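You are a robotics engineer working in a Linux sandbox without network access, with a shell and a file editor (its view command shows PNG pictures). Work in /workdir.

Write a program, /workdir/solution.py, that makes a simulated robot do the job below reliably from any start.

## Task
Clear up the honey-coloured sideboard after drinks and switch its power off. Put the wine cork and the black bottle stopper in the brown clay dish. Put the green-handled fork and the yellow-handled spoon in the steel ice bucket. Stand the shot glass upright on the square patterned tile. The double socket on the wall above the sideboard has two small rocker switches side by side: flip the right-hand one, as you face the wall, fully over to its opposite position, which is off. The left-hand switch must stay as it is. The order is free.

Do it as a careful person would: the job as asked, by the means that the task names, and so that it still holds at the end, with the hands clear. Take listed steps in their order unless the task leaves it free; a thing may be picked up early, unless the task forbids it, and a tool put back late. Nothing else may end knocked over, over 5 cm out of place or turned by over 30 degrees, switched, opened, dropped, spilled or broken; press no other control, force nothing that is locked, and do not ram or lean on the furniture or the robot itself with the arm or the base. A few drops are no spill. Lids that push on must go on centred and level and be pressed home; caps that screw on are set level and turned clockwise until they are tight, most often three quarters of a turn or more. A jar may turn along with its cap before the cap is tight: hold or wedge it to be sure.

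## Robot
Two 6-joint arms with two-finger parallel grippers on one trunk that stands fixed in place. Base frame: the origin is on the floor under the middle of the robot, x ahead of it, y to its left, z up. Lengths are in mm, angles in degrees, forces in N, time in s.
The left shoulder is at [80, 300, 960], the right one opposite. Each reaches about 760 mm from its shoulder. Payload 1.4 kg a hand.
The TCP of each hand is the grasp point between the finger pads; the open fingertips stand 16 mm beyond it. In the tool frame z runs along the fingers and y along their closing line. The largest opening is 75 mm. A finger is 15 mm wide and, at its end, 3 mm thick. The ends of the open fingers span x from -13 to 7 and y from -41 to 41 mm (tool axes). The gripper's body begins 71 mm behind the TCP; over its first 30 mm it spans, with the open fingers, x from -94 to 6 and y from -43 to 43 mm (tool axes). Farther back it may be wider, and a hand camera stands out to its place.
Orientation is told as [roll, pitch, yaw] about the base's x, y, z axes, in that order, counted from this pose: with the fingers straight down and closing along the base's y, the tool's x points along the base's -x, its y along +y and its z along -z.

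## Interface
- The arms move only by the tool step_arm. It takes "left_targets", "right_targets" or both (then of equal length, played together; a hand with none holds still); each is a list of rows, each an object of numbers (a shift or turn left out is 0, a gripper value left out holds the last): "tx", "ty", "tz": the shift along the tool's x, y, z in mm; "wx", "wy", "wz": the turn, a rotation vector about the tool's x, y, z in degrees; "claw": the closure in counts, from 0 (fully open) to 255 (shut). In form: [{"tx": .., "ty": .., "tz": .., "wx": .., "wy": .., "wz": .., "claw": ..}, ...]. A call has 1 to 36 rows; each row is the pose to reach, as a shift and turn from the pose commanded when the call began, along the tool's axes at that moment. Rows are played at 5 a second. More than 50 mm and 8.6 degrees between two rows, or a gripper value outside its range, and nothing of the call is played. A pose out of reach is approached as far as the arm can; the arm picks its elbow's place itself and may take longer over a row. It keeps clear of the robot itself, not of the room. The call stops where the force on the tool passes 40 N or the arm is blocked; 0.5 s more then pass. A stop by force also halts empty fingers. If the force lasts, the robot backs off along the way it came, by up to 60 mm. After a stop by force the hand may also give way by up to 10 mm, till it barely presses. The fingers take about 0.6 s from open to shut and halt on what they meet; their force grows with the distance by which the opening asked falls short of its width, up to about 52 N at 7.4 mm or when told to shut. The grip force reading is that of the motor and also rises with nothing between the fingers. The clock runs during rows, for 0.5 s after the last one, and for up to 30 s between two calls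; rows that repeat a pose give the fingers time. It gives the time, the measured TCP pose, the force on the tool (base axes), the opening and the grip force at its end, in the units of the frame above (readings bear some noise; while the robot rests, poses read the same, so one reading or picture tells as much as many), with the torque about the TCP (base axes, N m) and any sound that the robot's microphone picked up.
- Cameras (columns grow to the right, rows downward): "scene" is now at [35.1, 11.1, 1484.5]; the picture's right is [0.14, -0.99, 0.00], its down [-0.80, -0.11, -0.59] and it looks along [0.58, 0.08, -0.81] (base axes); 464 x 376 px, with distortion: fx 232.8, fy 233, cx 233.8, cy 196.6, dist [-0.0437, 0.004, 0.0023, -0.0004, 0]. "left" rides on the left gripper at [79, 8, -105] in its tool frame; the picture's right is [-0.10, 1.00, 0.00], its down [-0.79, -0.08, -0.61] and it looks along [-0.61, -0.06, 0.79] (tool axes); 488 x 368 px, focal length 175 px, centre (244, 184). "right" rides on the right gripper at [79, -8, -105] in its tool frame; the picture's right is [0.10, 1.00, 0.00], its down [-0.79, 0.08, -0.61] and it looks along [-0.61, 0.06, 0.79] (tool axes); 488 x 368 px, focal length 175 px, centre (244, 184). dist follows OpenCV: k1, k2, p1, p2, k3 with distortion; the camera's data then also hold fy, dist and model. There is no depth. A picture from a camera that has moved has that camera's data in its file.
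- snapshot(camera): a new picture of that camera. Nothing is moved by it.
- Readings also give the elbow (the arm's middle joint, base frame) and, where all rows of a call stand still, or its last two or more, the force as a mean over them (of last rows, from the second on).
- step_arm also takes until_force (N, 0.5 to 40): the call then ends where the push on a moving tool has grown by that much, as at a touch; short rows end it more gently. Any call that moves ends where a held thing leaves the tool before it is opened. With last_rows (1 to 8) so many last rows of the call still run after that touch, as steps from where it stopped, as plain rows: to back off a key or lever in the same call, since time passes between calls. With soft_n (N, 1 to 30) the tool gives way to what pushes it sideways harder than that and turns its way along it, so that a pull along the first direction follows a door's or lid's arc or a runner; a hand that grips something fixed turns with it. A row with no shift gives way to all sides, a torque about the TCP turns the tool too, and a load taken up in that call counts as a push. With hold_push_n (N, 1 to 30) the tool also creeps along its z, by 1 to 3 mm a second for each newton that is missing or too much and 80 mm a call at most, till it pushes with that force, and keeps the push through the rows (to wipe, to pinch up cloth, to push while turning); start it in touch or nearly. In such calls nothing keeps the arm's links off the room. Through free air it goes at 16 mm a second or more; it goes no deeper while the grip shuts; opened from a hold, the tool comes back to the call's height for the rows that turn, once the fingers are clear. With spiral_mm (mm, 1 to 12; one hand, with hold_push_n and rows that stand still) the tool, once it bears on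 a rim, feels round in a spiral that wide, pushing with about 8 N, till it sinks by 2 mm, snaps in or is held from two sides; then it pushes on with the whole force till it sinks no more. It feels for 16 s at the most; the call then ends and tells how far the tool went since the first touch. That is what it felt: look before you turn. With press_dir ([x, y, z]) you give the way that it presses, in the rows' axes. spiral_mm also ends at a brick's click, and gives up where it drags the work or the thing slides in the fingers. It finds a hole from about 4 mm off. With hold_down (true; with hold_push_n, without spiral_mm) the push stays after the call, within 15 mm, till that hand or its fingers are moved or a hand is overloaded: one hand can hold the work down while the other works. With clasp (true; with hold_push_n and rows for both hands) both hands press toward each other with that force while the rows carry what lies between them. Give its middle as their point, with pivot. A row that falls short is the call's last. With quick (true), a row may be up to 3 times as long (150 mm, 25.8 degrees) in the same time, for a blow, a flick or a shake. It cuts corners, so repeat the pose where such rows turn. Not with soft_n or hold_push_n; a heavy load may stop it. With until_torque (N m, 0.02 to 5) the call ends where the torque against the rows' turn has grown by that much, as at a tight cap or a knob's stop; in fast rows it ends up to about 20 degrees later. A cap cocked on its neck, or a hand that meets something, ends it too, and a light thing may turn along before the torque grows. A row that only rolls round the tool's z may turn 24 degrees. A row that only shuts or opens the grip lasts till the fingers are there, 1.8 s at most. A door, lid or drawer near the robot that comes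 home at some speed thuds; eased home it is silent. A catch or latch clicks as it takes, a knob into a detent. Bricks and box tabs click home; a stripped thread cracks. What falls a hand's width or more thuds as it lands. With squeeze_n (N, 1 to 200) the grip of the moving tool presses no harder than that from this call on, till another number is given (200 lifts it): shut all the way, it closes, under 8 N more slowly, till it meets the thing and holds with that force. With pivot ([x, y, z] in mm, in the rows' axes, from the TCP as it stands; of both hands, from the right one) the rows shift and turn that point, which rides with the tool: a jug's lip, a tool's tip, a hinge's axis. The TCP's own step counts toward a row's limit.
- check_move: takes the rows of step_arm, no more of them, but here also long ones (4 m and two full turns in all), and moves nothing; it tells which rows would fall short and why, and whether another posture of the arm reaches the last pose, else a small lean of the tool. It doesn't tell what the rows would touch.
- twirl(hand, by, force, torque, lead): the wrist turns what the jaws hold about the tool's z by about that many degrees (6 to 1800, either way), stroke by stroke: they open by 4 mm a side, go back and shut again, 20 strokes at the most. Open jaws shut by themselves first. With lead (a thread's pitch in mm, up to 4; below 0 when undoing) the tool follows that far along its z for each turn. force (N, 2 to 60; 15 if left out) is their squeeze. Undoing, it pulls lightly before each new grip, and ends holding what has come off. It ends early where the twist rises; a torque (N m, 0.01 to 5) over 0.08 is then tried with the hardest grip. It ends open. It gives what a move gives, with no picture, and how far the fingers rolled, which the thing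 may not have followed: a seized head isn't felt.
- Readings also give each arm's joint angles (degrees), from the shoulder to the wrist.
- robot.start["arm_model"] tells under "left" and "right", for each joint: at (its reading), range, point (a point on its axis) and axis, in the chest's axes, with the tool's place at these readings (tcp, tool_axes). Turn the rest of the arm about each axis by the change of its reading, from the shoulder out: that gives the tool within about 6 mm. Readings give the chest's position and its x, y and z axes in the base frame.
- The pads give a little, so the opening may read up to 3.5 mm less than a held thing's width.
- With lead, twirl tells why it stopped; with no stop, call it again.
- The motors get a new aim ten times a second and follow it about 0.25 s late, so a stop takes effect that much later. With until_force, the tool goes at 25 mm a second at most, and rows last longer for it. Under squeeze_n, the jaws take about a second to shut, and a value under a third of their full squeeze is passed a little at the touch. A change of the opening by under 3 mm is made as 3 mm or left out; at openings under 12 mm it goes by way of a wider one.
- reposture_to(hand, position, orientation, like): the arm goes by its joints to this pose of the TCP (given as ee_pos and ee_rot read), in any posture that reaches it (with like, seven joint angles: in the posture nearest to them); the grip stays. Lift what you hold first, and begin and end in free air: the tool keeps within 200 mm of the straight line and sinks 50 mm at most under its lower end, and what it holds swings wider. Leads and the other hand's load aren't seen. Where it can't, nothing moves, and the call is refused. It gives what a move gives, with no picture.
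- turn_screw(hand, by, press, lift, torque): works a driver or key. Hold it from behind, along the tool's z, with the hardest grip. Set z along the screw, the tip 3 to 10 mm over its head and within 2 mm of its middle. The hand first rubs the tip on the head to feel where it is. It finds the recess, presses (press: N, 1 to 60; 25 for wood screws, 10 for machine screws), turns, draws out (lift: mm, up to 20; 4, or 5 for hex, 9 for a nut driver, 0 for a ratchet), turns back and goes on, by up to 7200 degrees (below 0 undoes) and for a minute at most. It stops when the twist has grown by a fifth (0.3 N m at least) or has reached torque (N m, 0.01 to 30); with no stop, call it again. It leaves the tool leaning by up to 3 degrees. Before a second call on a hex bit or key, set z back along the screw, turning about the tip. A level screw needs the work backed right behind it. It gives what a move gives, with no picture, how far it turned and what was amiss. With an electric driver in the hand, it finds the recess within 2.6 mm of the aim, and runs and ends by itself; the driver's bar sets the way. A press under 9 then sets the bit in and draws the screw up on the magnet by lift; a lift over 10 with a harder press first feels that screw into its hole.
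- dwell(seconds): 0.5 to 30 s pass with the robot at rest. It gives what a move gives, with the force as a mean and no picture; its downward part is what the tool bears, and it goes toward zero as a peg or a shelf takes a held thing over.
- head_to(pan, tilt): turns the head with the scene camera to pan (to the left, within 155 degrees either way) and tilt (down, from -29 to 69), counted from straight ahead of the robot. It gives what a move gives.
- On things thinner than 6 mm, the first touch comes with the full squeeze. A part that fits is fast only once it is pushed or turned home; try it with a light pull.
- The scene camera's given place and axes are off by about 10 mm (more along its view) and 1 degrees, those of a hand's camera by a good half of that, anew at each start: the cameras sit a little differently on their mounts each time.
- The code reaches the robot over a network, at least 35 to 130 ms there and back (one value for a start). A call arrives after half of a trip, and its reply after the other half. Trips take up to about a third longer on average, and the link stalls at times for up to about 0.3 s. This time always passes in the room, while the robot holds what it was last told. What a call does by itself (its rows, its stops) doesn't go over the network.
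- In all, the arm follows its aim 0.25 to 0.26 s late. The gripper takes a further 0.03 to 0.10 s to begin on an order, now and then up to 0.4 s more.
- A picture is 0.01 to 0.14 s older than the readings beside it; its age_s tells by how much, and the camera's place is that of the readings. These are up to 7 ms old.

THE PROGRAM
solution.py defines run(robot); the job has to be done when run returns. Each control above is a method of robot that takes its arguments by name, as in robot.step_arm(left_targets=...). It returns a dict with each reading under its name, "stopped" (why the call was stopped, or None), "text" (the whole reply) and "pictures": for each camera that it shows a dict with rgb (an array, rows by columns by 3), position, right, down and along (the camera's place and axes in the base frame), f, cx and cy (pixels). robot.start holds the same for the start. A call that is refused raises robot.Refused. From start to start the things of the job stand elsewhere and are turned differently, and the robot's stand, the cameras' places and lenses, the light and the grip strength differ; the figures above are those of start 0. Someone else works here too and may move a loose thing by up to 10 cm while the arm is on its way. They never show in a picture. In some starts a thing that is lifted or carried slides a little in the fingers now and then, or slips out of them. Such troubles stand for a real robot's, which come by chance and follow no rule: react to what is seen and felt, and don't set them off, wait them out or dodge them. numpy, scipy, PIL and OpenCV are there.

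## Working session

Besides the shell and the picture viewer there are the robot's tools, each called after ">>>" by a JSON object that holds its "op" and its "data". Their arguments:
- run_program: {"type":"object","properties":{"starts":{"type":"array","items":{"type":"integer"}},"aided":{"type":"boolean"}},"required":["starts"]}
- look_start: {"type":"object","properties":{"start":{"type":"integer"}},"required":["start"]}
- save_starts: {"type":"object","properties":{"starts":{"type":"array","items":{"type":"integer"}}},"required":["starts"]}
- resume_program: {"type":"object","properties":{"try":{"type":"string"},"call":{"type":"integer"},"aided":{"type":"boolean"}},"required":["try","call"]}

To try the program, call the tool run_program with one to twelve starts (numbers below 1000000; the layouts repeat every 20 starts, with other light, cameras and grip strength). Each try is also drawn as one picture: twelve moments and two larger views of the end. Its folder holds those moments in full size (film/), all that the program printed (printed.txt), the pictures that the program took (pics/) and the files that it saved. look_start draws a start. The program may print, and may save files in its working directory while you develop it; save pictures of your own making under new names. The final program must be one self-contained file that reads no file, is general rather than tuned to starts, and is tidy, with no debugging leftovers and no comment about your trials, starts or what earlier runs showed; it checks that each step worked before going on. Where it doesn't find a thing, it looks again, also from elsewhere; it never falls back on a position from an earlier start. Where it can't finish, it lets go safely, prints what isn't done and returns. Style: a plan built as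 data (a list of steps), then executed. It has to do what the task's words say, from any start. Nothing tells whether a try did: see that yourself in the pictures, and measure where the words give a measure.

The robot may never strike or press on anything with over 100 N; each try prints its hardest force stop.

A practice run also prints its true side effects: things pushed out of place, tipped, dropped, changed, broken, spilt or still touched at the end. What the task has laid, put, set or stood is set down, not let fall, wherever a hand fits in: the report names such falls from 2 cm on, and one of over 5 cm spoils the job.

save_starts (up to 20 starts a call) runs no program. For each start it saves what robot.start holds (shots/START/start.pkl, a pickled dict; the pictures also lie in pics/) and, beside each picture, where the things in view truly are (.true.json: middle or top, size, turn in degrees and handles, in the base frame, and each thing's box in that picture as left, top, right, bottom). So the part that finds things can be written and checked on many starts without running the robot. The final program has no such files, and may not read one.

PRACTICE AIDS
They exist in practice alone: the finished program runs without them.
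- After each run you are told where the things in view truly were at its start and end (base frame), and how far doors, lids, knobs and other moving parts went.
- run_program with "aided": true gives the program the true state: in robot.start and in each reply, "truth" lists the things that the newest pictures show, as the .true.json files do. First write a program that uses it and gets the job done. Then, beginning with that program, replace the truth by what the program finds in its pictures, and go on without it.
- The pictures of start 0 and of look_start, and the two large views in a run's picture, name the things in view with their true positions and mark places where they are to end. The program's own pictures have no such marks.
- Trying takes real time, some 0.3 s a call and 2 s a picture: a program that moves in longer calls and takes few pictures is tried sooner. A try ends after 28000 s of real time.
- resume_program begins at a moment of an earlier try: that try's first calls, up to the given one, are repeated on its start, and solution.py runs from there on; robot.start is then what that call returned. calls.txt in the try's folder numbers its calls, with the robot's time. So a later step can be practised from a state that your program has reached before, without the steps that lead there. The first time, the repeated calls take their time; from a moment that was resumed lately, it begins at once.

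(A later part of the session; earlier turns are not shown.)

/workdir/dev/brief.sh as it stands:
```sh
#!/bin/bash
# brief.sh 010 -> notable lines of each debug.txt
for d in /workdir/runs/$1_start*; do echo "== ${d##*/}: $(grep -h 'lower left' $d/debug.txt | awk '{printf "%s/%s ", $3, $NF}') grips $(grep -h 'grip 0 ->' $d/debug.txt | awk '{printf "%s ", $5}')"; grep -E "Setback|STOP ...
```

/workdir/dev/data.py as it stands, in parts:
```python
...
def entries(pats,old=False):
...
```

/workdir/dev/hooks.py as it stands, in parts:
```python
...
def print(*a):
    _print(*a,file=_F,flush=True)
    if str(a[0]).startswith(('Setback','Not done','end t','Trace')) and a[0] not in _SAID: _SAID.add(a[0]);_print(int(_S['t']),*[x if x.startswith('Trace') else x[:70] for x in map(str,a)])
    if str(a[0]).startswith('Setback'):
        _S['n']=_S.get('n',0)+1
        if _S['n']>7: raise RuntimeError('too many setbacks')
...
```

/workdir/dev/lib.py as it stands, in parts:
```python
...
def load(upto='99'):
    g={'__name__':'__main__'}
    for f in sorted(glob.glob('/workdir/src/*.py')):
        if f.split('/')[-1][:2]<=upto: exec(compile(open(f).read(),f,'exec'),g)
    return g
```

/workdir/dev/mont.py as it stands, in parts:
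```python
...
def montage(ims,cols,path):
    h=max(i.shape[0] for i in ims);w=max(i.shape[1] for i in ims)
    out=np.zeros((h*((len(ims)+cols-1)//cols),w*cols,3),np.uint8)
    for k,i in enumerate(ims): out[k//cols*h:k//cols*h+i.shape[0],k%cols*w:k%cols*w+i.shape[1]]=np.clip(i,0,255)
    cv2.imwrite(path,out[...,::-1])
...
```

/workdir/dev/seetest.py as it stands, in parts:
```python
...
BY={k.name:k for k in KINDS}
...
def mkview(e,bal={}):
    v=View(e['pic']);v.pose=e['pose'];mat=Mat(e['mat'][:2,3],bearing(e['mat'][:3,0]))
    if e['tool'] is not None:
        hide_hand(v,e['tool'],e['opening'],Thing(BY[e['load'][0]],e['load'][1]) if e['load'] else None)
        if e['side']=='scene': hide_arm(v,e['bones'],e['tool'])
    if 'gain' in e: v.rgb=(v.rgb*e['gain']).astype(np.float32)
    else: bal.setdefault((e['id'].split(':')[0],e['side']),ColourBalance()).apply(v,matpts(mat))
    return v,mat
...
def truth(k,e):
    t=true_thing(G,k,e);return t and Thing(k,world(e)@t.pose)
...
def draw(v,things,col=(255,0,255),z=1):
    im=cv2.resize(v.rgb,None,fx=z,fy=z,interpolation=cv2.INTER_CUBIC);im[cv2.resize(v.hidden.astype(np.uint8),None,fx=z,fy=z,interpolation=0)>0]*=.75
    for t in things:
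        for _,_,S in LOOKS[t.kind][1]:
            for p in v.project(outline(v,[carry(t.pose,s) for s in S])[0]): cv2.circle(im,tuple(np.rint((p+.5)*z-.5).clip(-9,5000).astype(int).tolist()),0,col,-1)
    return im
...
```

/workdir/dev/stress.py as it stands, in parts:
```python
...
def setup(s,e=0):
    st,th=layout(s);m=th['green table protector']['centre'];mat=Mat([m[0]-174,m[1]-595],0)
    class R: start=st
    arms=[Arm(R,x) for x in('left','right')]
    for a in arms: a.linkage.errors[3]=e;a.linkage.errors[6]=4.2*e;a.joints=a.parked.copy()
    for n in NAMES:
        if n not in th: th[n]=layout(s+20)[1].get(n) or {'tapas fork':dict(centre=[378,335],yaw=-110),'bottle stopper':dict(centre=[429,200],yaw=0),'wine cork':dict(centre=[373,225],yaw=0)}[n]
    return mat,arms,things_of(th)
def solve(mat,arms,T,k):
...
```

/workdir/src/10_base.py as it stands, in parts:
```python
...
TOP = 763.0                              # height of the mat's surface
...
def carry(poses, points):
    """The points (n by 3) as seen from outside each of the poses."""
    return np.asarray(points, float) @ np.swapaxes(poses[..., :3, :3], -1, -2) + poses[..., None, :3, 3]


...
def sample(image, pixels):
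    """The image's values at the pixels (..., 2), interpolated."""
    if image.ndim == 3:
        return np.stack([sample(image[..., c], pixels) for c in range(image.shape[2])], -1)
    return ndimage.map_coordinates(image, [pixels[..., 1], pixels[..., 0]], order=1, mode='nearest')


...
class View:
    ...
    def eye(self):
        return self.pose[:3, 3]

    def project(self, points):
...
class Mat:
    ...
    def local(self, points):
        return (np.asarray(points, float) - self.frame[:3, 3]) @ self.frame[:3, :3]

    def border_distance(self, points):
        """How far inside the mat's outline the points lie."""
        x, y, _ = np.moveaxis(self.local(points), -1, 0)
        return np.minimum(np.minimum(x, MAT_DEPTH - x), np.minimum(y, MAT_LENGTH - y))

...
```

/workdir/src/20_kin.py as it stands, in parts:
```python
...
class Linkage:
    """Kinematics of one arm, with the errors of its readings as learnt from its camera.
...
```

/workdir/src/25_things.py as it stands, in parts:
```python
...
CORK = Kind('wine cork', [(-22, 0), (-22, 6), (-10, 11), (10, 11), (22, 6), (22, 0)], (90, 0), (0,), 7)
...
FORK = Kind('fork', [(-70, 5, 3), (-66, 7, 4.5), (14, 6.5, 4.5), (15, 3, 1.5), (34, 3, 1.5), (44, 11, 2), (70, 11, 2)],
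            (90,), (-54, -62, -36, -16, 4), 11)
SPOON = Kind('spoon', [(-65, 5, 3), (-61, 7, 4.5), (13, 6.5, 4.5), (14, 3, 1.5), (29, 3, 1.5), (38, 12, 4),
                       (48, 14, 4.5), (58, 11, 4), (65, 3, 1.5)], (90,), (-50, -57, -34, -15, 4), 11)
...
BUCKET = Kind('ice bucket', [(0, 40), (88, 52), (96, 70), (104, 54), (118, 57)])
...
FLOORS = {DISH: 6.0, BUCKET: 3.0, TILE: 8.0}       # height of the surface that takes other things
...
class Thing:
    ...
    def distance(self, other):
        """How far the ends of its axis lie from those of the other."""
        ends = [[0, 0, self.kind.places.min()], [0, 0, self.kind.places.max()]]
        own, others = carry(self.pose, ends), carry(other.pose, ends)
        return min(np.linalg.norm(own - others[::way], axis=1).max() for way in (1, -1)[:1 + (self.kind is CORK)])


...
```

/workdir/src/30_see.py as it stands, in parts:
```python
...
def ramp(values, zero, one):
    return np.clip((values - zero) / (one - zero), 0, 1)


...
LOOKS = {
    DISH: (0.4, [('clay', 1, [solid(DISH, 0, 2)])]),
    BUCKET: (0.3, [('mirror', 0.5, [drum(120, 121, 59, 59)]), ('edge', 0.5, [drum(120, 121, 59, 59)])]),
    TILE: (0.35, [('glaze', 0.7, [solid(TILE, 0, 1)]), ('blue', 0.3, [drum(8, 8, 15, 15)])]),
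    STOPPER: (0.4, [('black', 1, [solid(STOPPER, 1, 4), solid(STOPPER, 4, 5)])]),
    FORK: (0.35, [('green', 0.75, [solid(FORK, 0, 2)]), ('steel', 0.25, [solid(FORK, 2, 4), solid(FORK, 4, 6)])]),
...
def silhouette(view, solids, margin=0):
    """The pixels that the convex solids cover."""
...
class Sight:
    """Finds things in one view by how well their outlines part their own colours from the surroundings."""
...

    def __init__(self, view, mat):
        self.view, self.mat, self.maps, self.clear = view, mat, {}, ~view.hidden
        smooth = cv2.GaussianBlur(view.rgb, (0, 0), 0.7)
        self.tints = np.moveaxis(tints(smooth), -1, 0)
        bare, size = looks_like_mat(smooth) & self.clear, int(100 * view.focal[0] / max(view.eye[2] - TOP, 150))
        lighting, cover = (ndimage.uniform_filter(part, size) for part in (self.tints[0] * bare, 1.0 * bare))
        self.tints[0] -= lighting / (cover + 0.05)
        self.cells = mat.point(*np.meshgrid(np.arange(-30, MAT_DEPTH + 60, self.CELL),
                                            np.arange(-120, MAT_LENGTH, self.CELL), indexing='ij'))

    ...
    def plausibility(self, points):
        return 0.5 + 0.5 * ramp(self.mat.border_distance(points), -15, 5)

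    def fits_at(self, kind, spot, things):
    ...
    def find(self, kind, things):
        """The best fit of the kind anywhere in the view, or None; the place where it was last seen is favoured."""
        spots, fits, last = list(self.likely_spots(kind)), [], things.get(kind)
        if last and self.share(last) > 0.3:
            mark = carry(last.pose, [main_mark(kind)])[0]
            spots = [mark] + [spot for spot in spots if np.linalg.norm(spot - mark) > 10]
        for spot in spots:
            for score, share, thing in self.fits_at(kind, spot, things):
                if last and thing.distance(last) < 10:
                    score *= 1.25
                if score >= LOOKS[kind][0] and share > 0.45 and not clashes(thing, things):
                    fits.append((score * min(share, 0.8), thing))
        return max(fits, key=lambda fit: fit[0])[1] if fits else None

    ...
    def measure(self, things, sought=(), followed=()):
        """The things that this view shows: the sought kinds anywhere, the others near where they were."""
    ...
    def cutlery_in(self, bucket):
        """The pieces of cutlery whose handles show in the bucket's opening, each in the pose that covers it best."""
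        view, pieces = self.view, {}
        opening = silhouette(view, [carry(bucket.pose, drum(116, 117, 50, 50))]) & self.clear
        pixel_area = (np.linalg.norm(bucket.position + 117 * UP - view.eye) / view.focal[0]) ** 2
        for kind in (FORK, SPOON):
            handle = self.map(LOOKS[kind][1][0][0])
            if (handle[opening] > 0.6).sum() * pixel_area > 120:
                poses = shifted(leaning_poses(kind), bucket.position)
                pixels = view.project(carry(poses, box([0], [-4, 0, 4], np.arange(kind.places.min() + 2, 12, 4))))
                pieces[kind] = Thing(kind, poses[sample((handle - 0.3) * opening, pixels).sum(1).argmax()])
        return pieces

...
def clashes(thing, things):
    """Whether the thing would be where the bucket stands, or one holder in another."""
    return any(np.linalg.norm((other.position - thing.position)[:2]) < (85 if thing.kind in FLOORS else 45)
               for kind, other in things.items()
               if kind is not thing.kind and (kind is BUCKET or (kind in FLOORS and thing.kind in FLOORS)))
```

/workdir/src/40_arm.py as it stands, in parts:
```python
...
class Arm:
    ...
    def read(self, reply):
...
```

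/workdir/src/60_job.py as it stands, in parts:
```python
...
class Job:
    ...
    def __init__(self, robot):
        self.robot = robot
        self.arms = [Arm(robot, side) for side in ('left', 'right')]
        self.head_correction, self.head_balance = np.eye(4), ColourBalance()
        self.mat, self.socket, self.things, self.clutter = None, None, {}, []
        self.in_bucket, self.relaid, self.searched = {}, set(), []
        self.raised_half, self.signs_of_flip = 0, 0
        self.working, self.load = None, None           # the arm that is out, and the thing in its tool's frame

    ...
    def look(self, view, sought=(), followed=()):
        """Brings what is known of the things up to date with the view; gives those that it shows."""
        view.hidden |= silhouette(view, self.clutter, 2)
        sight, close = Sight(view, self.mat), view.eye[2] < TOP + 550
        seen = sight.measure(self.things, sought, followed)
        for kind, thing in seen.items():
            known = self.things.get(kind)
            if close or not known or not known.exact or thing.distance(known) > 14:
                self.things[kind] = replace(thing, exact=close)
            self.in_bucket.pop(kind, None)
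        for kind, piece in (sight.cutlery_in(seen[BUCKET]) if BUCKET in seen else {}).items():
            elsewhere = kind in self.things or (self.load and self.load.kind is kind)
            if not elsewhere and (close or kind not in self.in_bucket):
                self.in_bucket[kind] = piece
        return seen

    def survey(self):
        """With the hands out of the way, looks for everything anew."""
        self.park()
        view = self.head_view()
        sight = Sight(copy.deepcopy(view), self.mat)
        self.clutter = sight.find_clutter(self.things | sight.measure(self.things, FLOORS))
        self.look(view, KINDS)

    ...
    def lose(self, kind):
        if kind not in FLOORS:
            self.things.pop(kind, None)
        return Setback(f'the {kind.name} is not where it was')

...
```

```bash
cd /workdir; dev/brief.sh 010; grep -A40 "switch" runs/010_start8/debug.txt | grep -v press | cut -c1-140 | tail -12
```

```text
== 010_start1: -2.6/13.0 2.7/13.0 0.0/11.4 2.4/19.9 1.9/38.9  grips 13.0 13.3 11.4 19.9 38.9 
  147 #25 scene  MISSING ice bucket in:
== 010_start17: 4.3/13.1 1.8/13.1 1.4/13.1 -0.9/12.0 0.0/20.0 1.0/38.7  grips 13.1 13.3 13.1 12.0 20.2 38.9 
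220 set_down spoon mat
  296 #34 scene  MISSING ice bucket in: fork
== 010_start3: 1.1/12.8 1.6/13.0 2.3/13.0 -0.6/12.0 1.0/19.9 1.3/39.3  grips 12.8 13.0 13.2 13.0 12.0 19.9 39.3 
134 set_down fork mat
  STOP stopped in row 8 (left hand): the held thing left the tool; the commanded pose is now the measured one
Setback: the left arm stopped: stopped in row 8 (left hand): the held thing left the tool; the commanded pose 
  268 #32 scene  MISSING ice bucket in:
== 010_start6: 1.2/13.0 7.8/13.0 1.5/13.0 1.0/13.0 0.9/11.5 3.8/20.2 1.5/38.2 -2.2/13.0  grips 13.0 13.0 13.0 13.0 11.5 20.2 38.2 13.0 
121 set_down fork mat
264 set_down spoon mat
Setback: no way to take the spoon
389 set_down spoon mat
  691 #65 scene  MISSING ice bucket in: fork
== 010_start7: 3.6/13.1 4.0/13.1 2.0/11.8 2.8/19.9 1.9/37.7  grips 13.1 13.2 11.8 20.0 37.7 
77 cal right 44 tips False [-4.2  1.3 -3.7 -9.   0.5 -0.8  2.8 -2.2 -4.2] res [0.4 0.8 2.7]
  120 #25 scene  MISSING ice bucket in:
== 010_start8: -2.1/13.0 3.9/13.2 1.7/11.5 0.8/19.9 -0.7/19.9 1.5/40.8  grips 13.2 13.3 11.5 19.9 19.9 40.8 
  143 #25 scene  MISSING ice bucket in:
347 set_down wine cork mat
Setback: no way to take the spoon
Setback: no way to take the spoon
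Setback: no way to take the spoon
Setback: no way to take the spoon
Setback: no way to take the spoon
Setback: no way to take the spoon
  539 #60 scene dish 1,-1 | cket 2,1 | tile 6,1 | pper 3,-1 | poon -288,804 | cork 2,1 | lass 7,3  in: fork
Setback: no way to take the spoon
539 survey
  539 #61 scene dish 1,-1 | cket 2,0 | tile 6,1 | pper 4,-0 | poon -288,803 | cork 2,-1 | lass 7,3  in: fork
Setback: no way to take the spoon
539 survey
  539 #62 scene dish 1,-1 | cket 2,0 | tile 6,1 | pper 4,-0 | poon -288,803 | cork 1,-2 | lass 7,3  in: fork
Setback: no way to take the spoon
539 survey
  539 #63 scene dish 1,-1 | cket 2,0 | tile 6,1 | pper 4,-0 | poon -288,802 | cork 2,0 | lass 7,3  in: fork
Not done: put the spoon in the ice bucket
end t 539.1 cpu 114
```

```bash
cd /workdir && sed -n '18,40p' runs/010_start8/debug.txt | cut -c1-150; sed -n '22,40p' runs/010_start6/debug.txt | grep -v settle | cut -c1-130; cd dev; cat > t8.py <<'EOF'
from seetest import *
E=list(entries(['010_start8']));e=E[60];v,mat=mkview(e);v.hidden|=silhouette(v,e['clutter'],2)
T=[Thing(BY[k],p) for k,p in e['seen'].items()];print(mat.local(e['seen']['spoon'][:3,3]))
a=draw(v,T,z=2)[130:520,:640]
E=list(entries(['010_start1']));e=E[25];v,mat=mkview(e);b=draw(v,[truth(BUCKET,e)],z=2)[130:520,200:800]
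montage([a,b],2,'/workdir/view/m.png')
EOF
python3 t8.py
```

```text
  lower left -2.1 [-1.3 -0.5 -2.6] open 13.0
  160 grip 26 -> 26.1 0.1 at [666.9 151.2 890.4] tilt 82.0
162 lookout [663.9 162.8 881. ]
  168 #26 left cket 0,1 | pper 2,4  in: fork
168 survey
  177 #27 scene dish 2,-1 | cket 3,1 | tile 2,-0 | pper -1,0 | poon 1,-1 | cork 2,0 | lass 5,2  in: fork
177 take spoon left [525.2 190.4 767.5]
  195 #28 left poon 1,2  in: fork
  203 #29 left poon 1,1  in: fork
  settle miss [-1.3  0.4  1.6] [0.3 0.2 0.1]
  211 grip 0 -> 13.3 32.9 at [523.3 143.  782. ] tilt 10.0
213 set_down spoon ice bucket
  220 #30 scene cket 2,0  in: fork
  lower left 3.9 [1.2 0.3 4.5] open 13.2
  238 grip 26 -> 26.2 0.0 at [686.3 175.1 880.4] tilt 61.0
241 lookout [664.4 160.8 881. ]
  245 #31 left cket 1,2 | pper 2,4  in: fork spoon
245 survey
  254 #32 scene dish 2,-1 | cket 2,0 | tile 2,-0 | pper -1,0 | cork 1,0 | lass 5,3  in: fork spoon
254 take bottle stopper right [544.5  14.8 783. ]
  266 #33 right pper -3,-2 | cork -0,-0  in: fork spoon
  270 #34 right pper -3,-3  in: fork spoon
  279 grip 0 -> 11.5 29.0 at [534.2   4.8 796.3] tilt 45.0
148 take fork right [ 434.4 -162.2  767.5]
  160 #27 right fork 1,-0 | cork 1,1  in:
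  170 #28 right fork 2,-1  in:
  173 grip 0 -> 13.0 33.9 at [ 458.5 -208.1  779.1] tilt 0.0
175 set_down fork ice bucket
  182 #29 scene cket 5,2  in:
  lower left 7.8 [1.6 1.3 8.9] open 13.0
  201 grip 26 -> 25.9 0.1 at [659.  -53.7 888.4] tilt 68.0
204 lookout [650.9 -69.5 881. ]
  208 #30 right cket 0,0 | poon 1,-1  in: fork
208 survey
  217 #31 scene dish 1,2 | cket 5,1 | tile 2,3 | pper -1,3 | poon -3,1 | cork -1,2 | lass 4,3  in: fork
217 take spoon right [478.9 -64.2 767.5]
  254 #32 right poon 3,2  in: fork
  258 #33 right poon 2,-0  in: fork
  262 grip 0 -> 13.0 33.5 at [524.7 -55.9 781.5] tilt 30.0
264 set_down spoon mat
  lower left 1.5 [ 2.6 -0.3  2.4] open 13.0
  278 grip 26 -> 25.9 0.1 at [ 512.2 -121.3  781.4] tilt 31.0
[  -7.38 1069.68    4.5 ]
```

View /workdir/view/m.png

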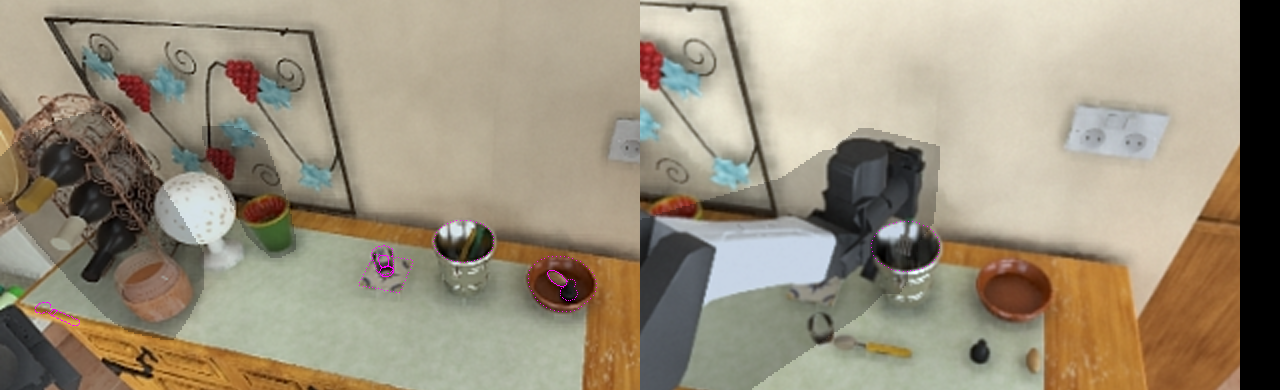

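```bash
cd /workdir && python3 - <<'EOF'
s=open('src/30_see.py').read()
s=s.replace("""        return 0.5 + 0.5 * ramp(self.mat.border_distance(points), -15, 5)
""","""        \"\"\"Sightings count less off the mat and out of the arms' reach.\"\"\"
        reach = np.hypot(points[..., 0], np.maximum(np.abs(points[..., 1]) - 300, 0))
        return (0.5 + 0.5 * ramp(self.mat.border_distance(points), -15, 5)) * (0.5 + 0.5 * ramp(reach, 800, 750))
""")
s=s.replace("""    def __init__(self, view, mat):
        self.view, self.mat, self.maps, self.clear = view, mat, {}, ~view.hidden
""","""    def __init__(self, view, mat, mirages=()):
        self.view, self.mat, self.mirages, self.maps, self.clear = view, mat, mirages, {}, ~view.hidden
""")
s=s.replace("""                if score >= LOOKS[kind][0] and share > 0.45 and not clashes(thing, things):
""","""                refuted = any(other.kind is kind and thing.distance(other) < 15 for other in self.mirages)
                if score >= LOOKS[kind][0] and share > 0.45 and not refuted and not clashes(thing, things):
""")
s=s.replace("pieces[kind] = Thing(kind, poses[sample((handle - 0.3) * opening, pixels).sum(1).argmax()])","pieces[kind] = Thing(kind, poses[sample((handle - 0.3) * opening, pixels).sum(1).argmax()])")
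open('src/30_see.py','w').write(s)

s=open('src/60_job.py').read()
a=s.index("        sight, close = Sight(view, self.mat), view.eye");b=s.index("    def survey(")
s=s[:a]+'''        close = view.eye[2] < TOP + 550
        sight = Sight(view, self.mat, () if close else self.mirages)
        stowed = {kind for kind, piece in self.in_bucket.items() if piece.exact}
        seen = sight.measure(self.things, set(sought) - stowed, followed)
        for kind, thing in seen.items():
            known = self.things.get(kind)
            if close or not known or not known.exact or thing.distance(known) > 14:
                self.things[kind] = replace(thing, exact=close)
            self.in_bucket.pop(kind, None)
        if BUCKET in seen:
            self.note_cutlery(sight.cutlery_in(seen[BUCKET]), close)
        return seen

    def note_cutlery(self, pieces, close):
        """Keeps track of what stands in the bucket; a piece that a close look misses is sought elsewhere again."""
        for kind in (FORK, SPOON):
            elsewhere = kind in self.things or (self.load and self.load.kind is kind)
            if kind in pieces and not elsewhere and (close or kind not in self.in_bucket):
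                self.in_bucket[kind] = replace(pieces[kind], exact=close)
            elif kind in self.in_bucket and close:
                self.in_bucket[kind] = replace(self.in_bucket[kind], exact=False)

'''+s[b:]
s=s.replace("self.in_bucket, self.relaid, self.searched = {}, set(), []","self.in_bucket, self.relaid, self.searched, self.mirages = {}, set(), [], []")
s=s.replace("""        if kind not in FLOORS:
            self.things.pop(kind, None)
""","""        if kind not in FLOORS:
            self.mirages.append(self.things.pop(kind))
""")
open('src/60_job.py','w').write(s)
EOF
cd dev; export OMP_NUM_THREADS=1 OPENBLAS_NUM_THREADS=1; cat > t15.py <<'EOF'
from stress import *
import cProfile,pstats
mat,arms,T=setup(6)
pr=cProfile.Profile();pr.enable();print(solve(mat,arms,T,FORK),solve(mat,arms,T,SPOON),solve(mat,arms,T,CORK));pr.disable()
pstats.Stats(pr).sort_stats('tottime').print_stats(8)
EOF
python3 t15.py | grep -v "^$" | cut -c1-150; cat > t8.py <<'EOF'
from seetest import *
E=[e for e in entries(['010_start7']) if e['side']=='right' and not e['calibrated']]
V=[mkview(e)[0] for e in E];st=np.median([v.rgb.max(2) for v in V],0)
ex=V[0].project(carry(E[0]['tool'],Linkage.SIGHTED_TIPS));print(ex,len(V))
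ims=[]
for u,v in np.rint(ex).astype(int): ims.append(cv2.resize(np.dstack([st]*3)[v-35:v+45,u-35:u+35],None,fx=4,fy=4))
montage(ims,2,'/workdir/view/m.png')
EOF
python3 t8.py
```

```text
('relay', np.float64(7.359999267654514)) ('relay', np.float64(3.1285920914747614)) ('direct', np.float64(1.667782062091475))
         148568 function calls in 68.412 seconds
   Ordered by: internal time
   List reduced from 216 to 8 due to restriction <8>
   ncalls  tottime  percall  cumtime  percall filename:lineno(function)
      256   63.956    0.250   64.016    0.250 /workdir/src/25_things.py:112(gap_to_things)
       14    0.629    0.045    0.848    0.061 /workdir/src/25_things.py:27(resting)
      151    0.514    0.003    0.828    0.005 /workdir/src/20_kin.py:38(nominal_joints)
     2328    0.513    0.000    0.513    0.000 {method 'reduce' of 'numpy.ufunc' objects}
       14    0.406    0.029   63.705    4.550 /workdir/src/50_plan.py:136(plan_transfer)
      537    0.349    0.001    0.351    0.001 /workdir/src/10_base.py:63(carry)
     1609    0.299    0.000    0.311    0.000 /workdir/src/10_base.py:39(about)
      419    0.231    0.001    0.314    0.001 /workdir/src/20_kin.py:69(gravity)
[[195.86 159.93]
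 [293.45 167.97]] 8
```

View /workdir/view/m.png

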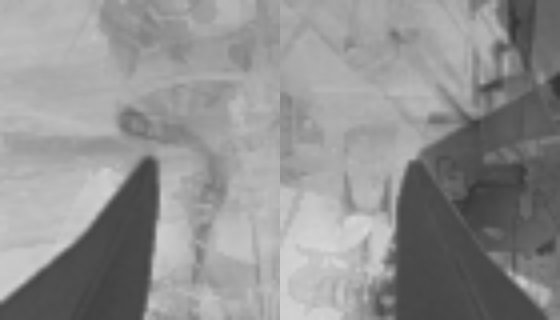

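```bash
cd /workdir && cat build.sh && wc -l src/*.py
```

```text
#!/bin/bash
# build.sh final | dev | stub
cd /workdir
case $1 in
 final) cat src/*.py > solution.py;;
 dev) cat src/*.py dev/hooks.py > solution.py;;
 stub) cat src/10* src/20* src/25* src/40* src/50* src/60* dev/stub_see.py src/70* dev/hooks.py > solution.py;;
esac
python3 -m py_compile solution.py && wc -l solution.py
  329 src/10_base.py
  131 src/20_kin.py
  118 src/25_things.py
  306 src/30_see.py
   51 src/35_socket.py
  135 src/40_arm.py
  250 src/50_plan.py
  330 src/60_job.py
  172 src/70_steps.py
 1822 total
```

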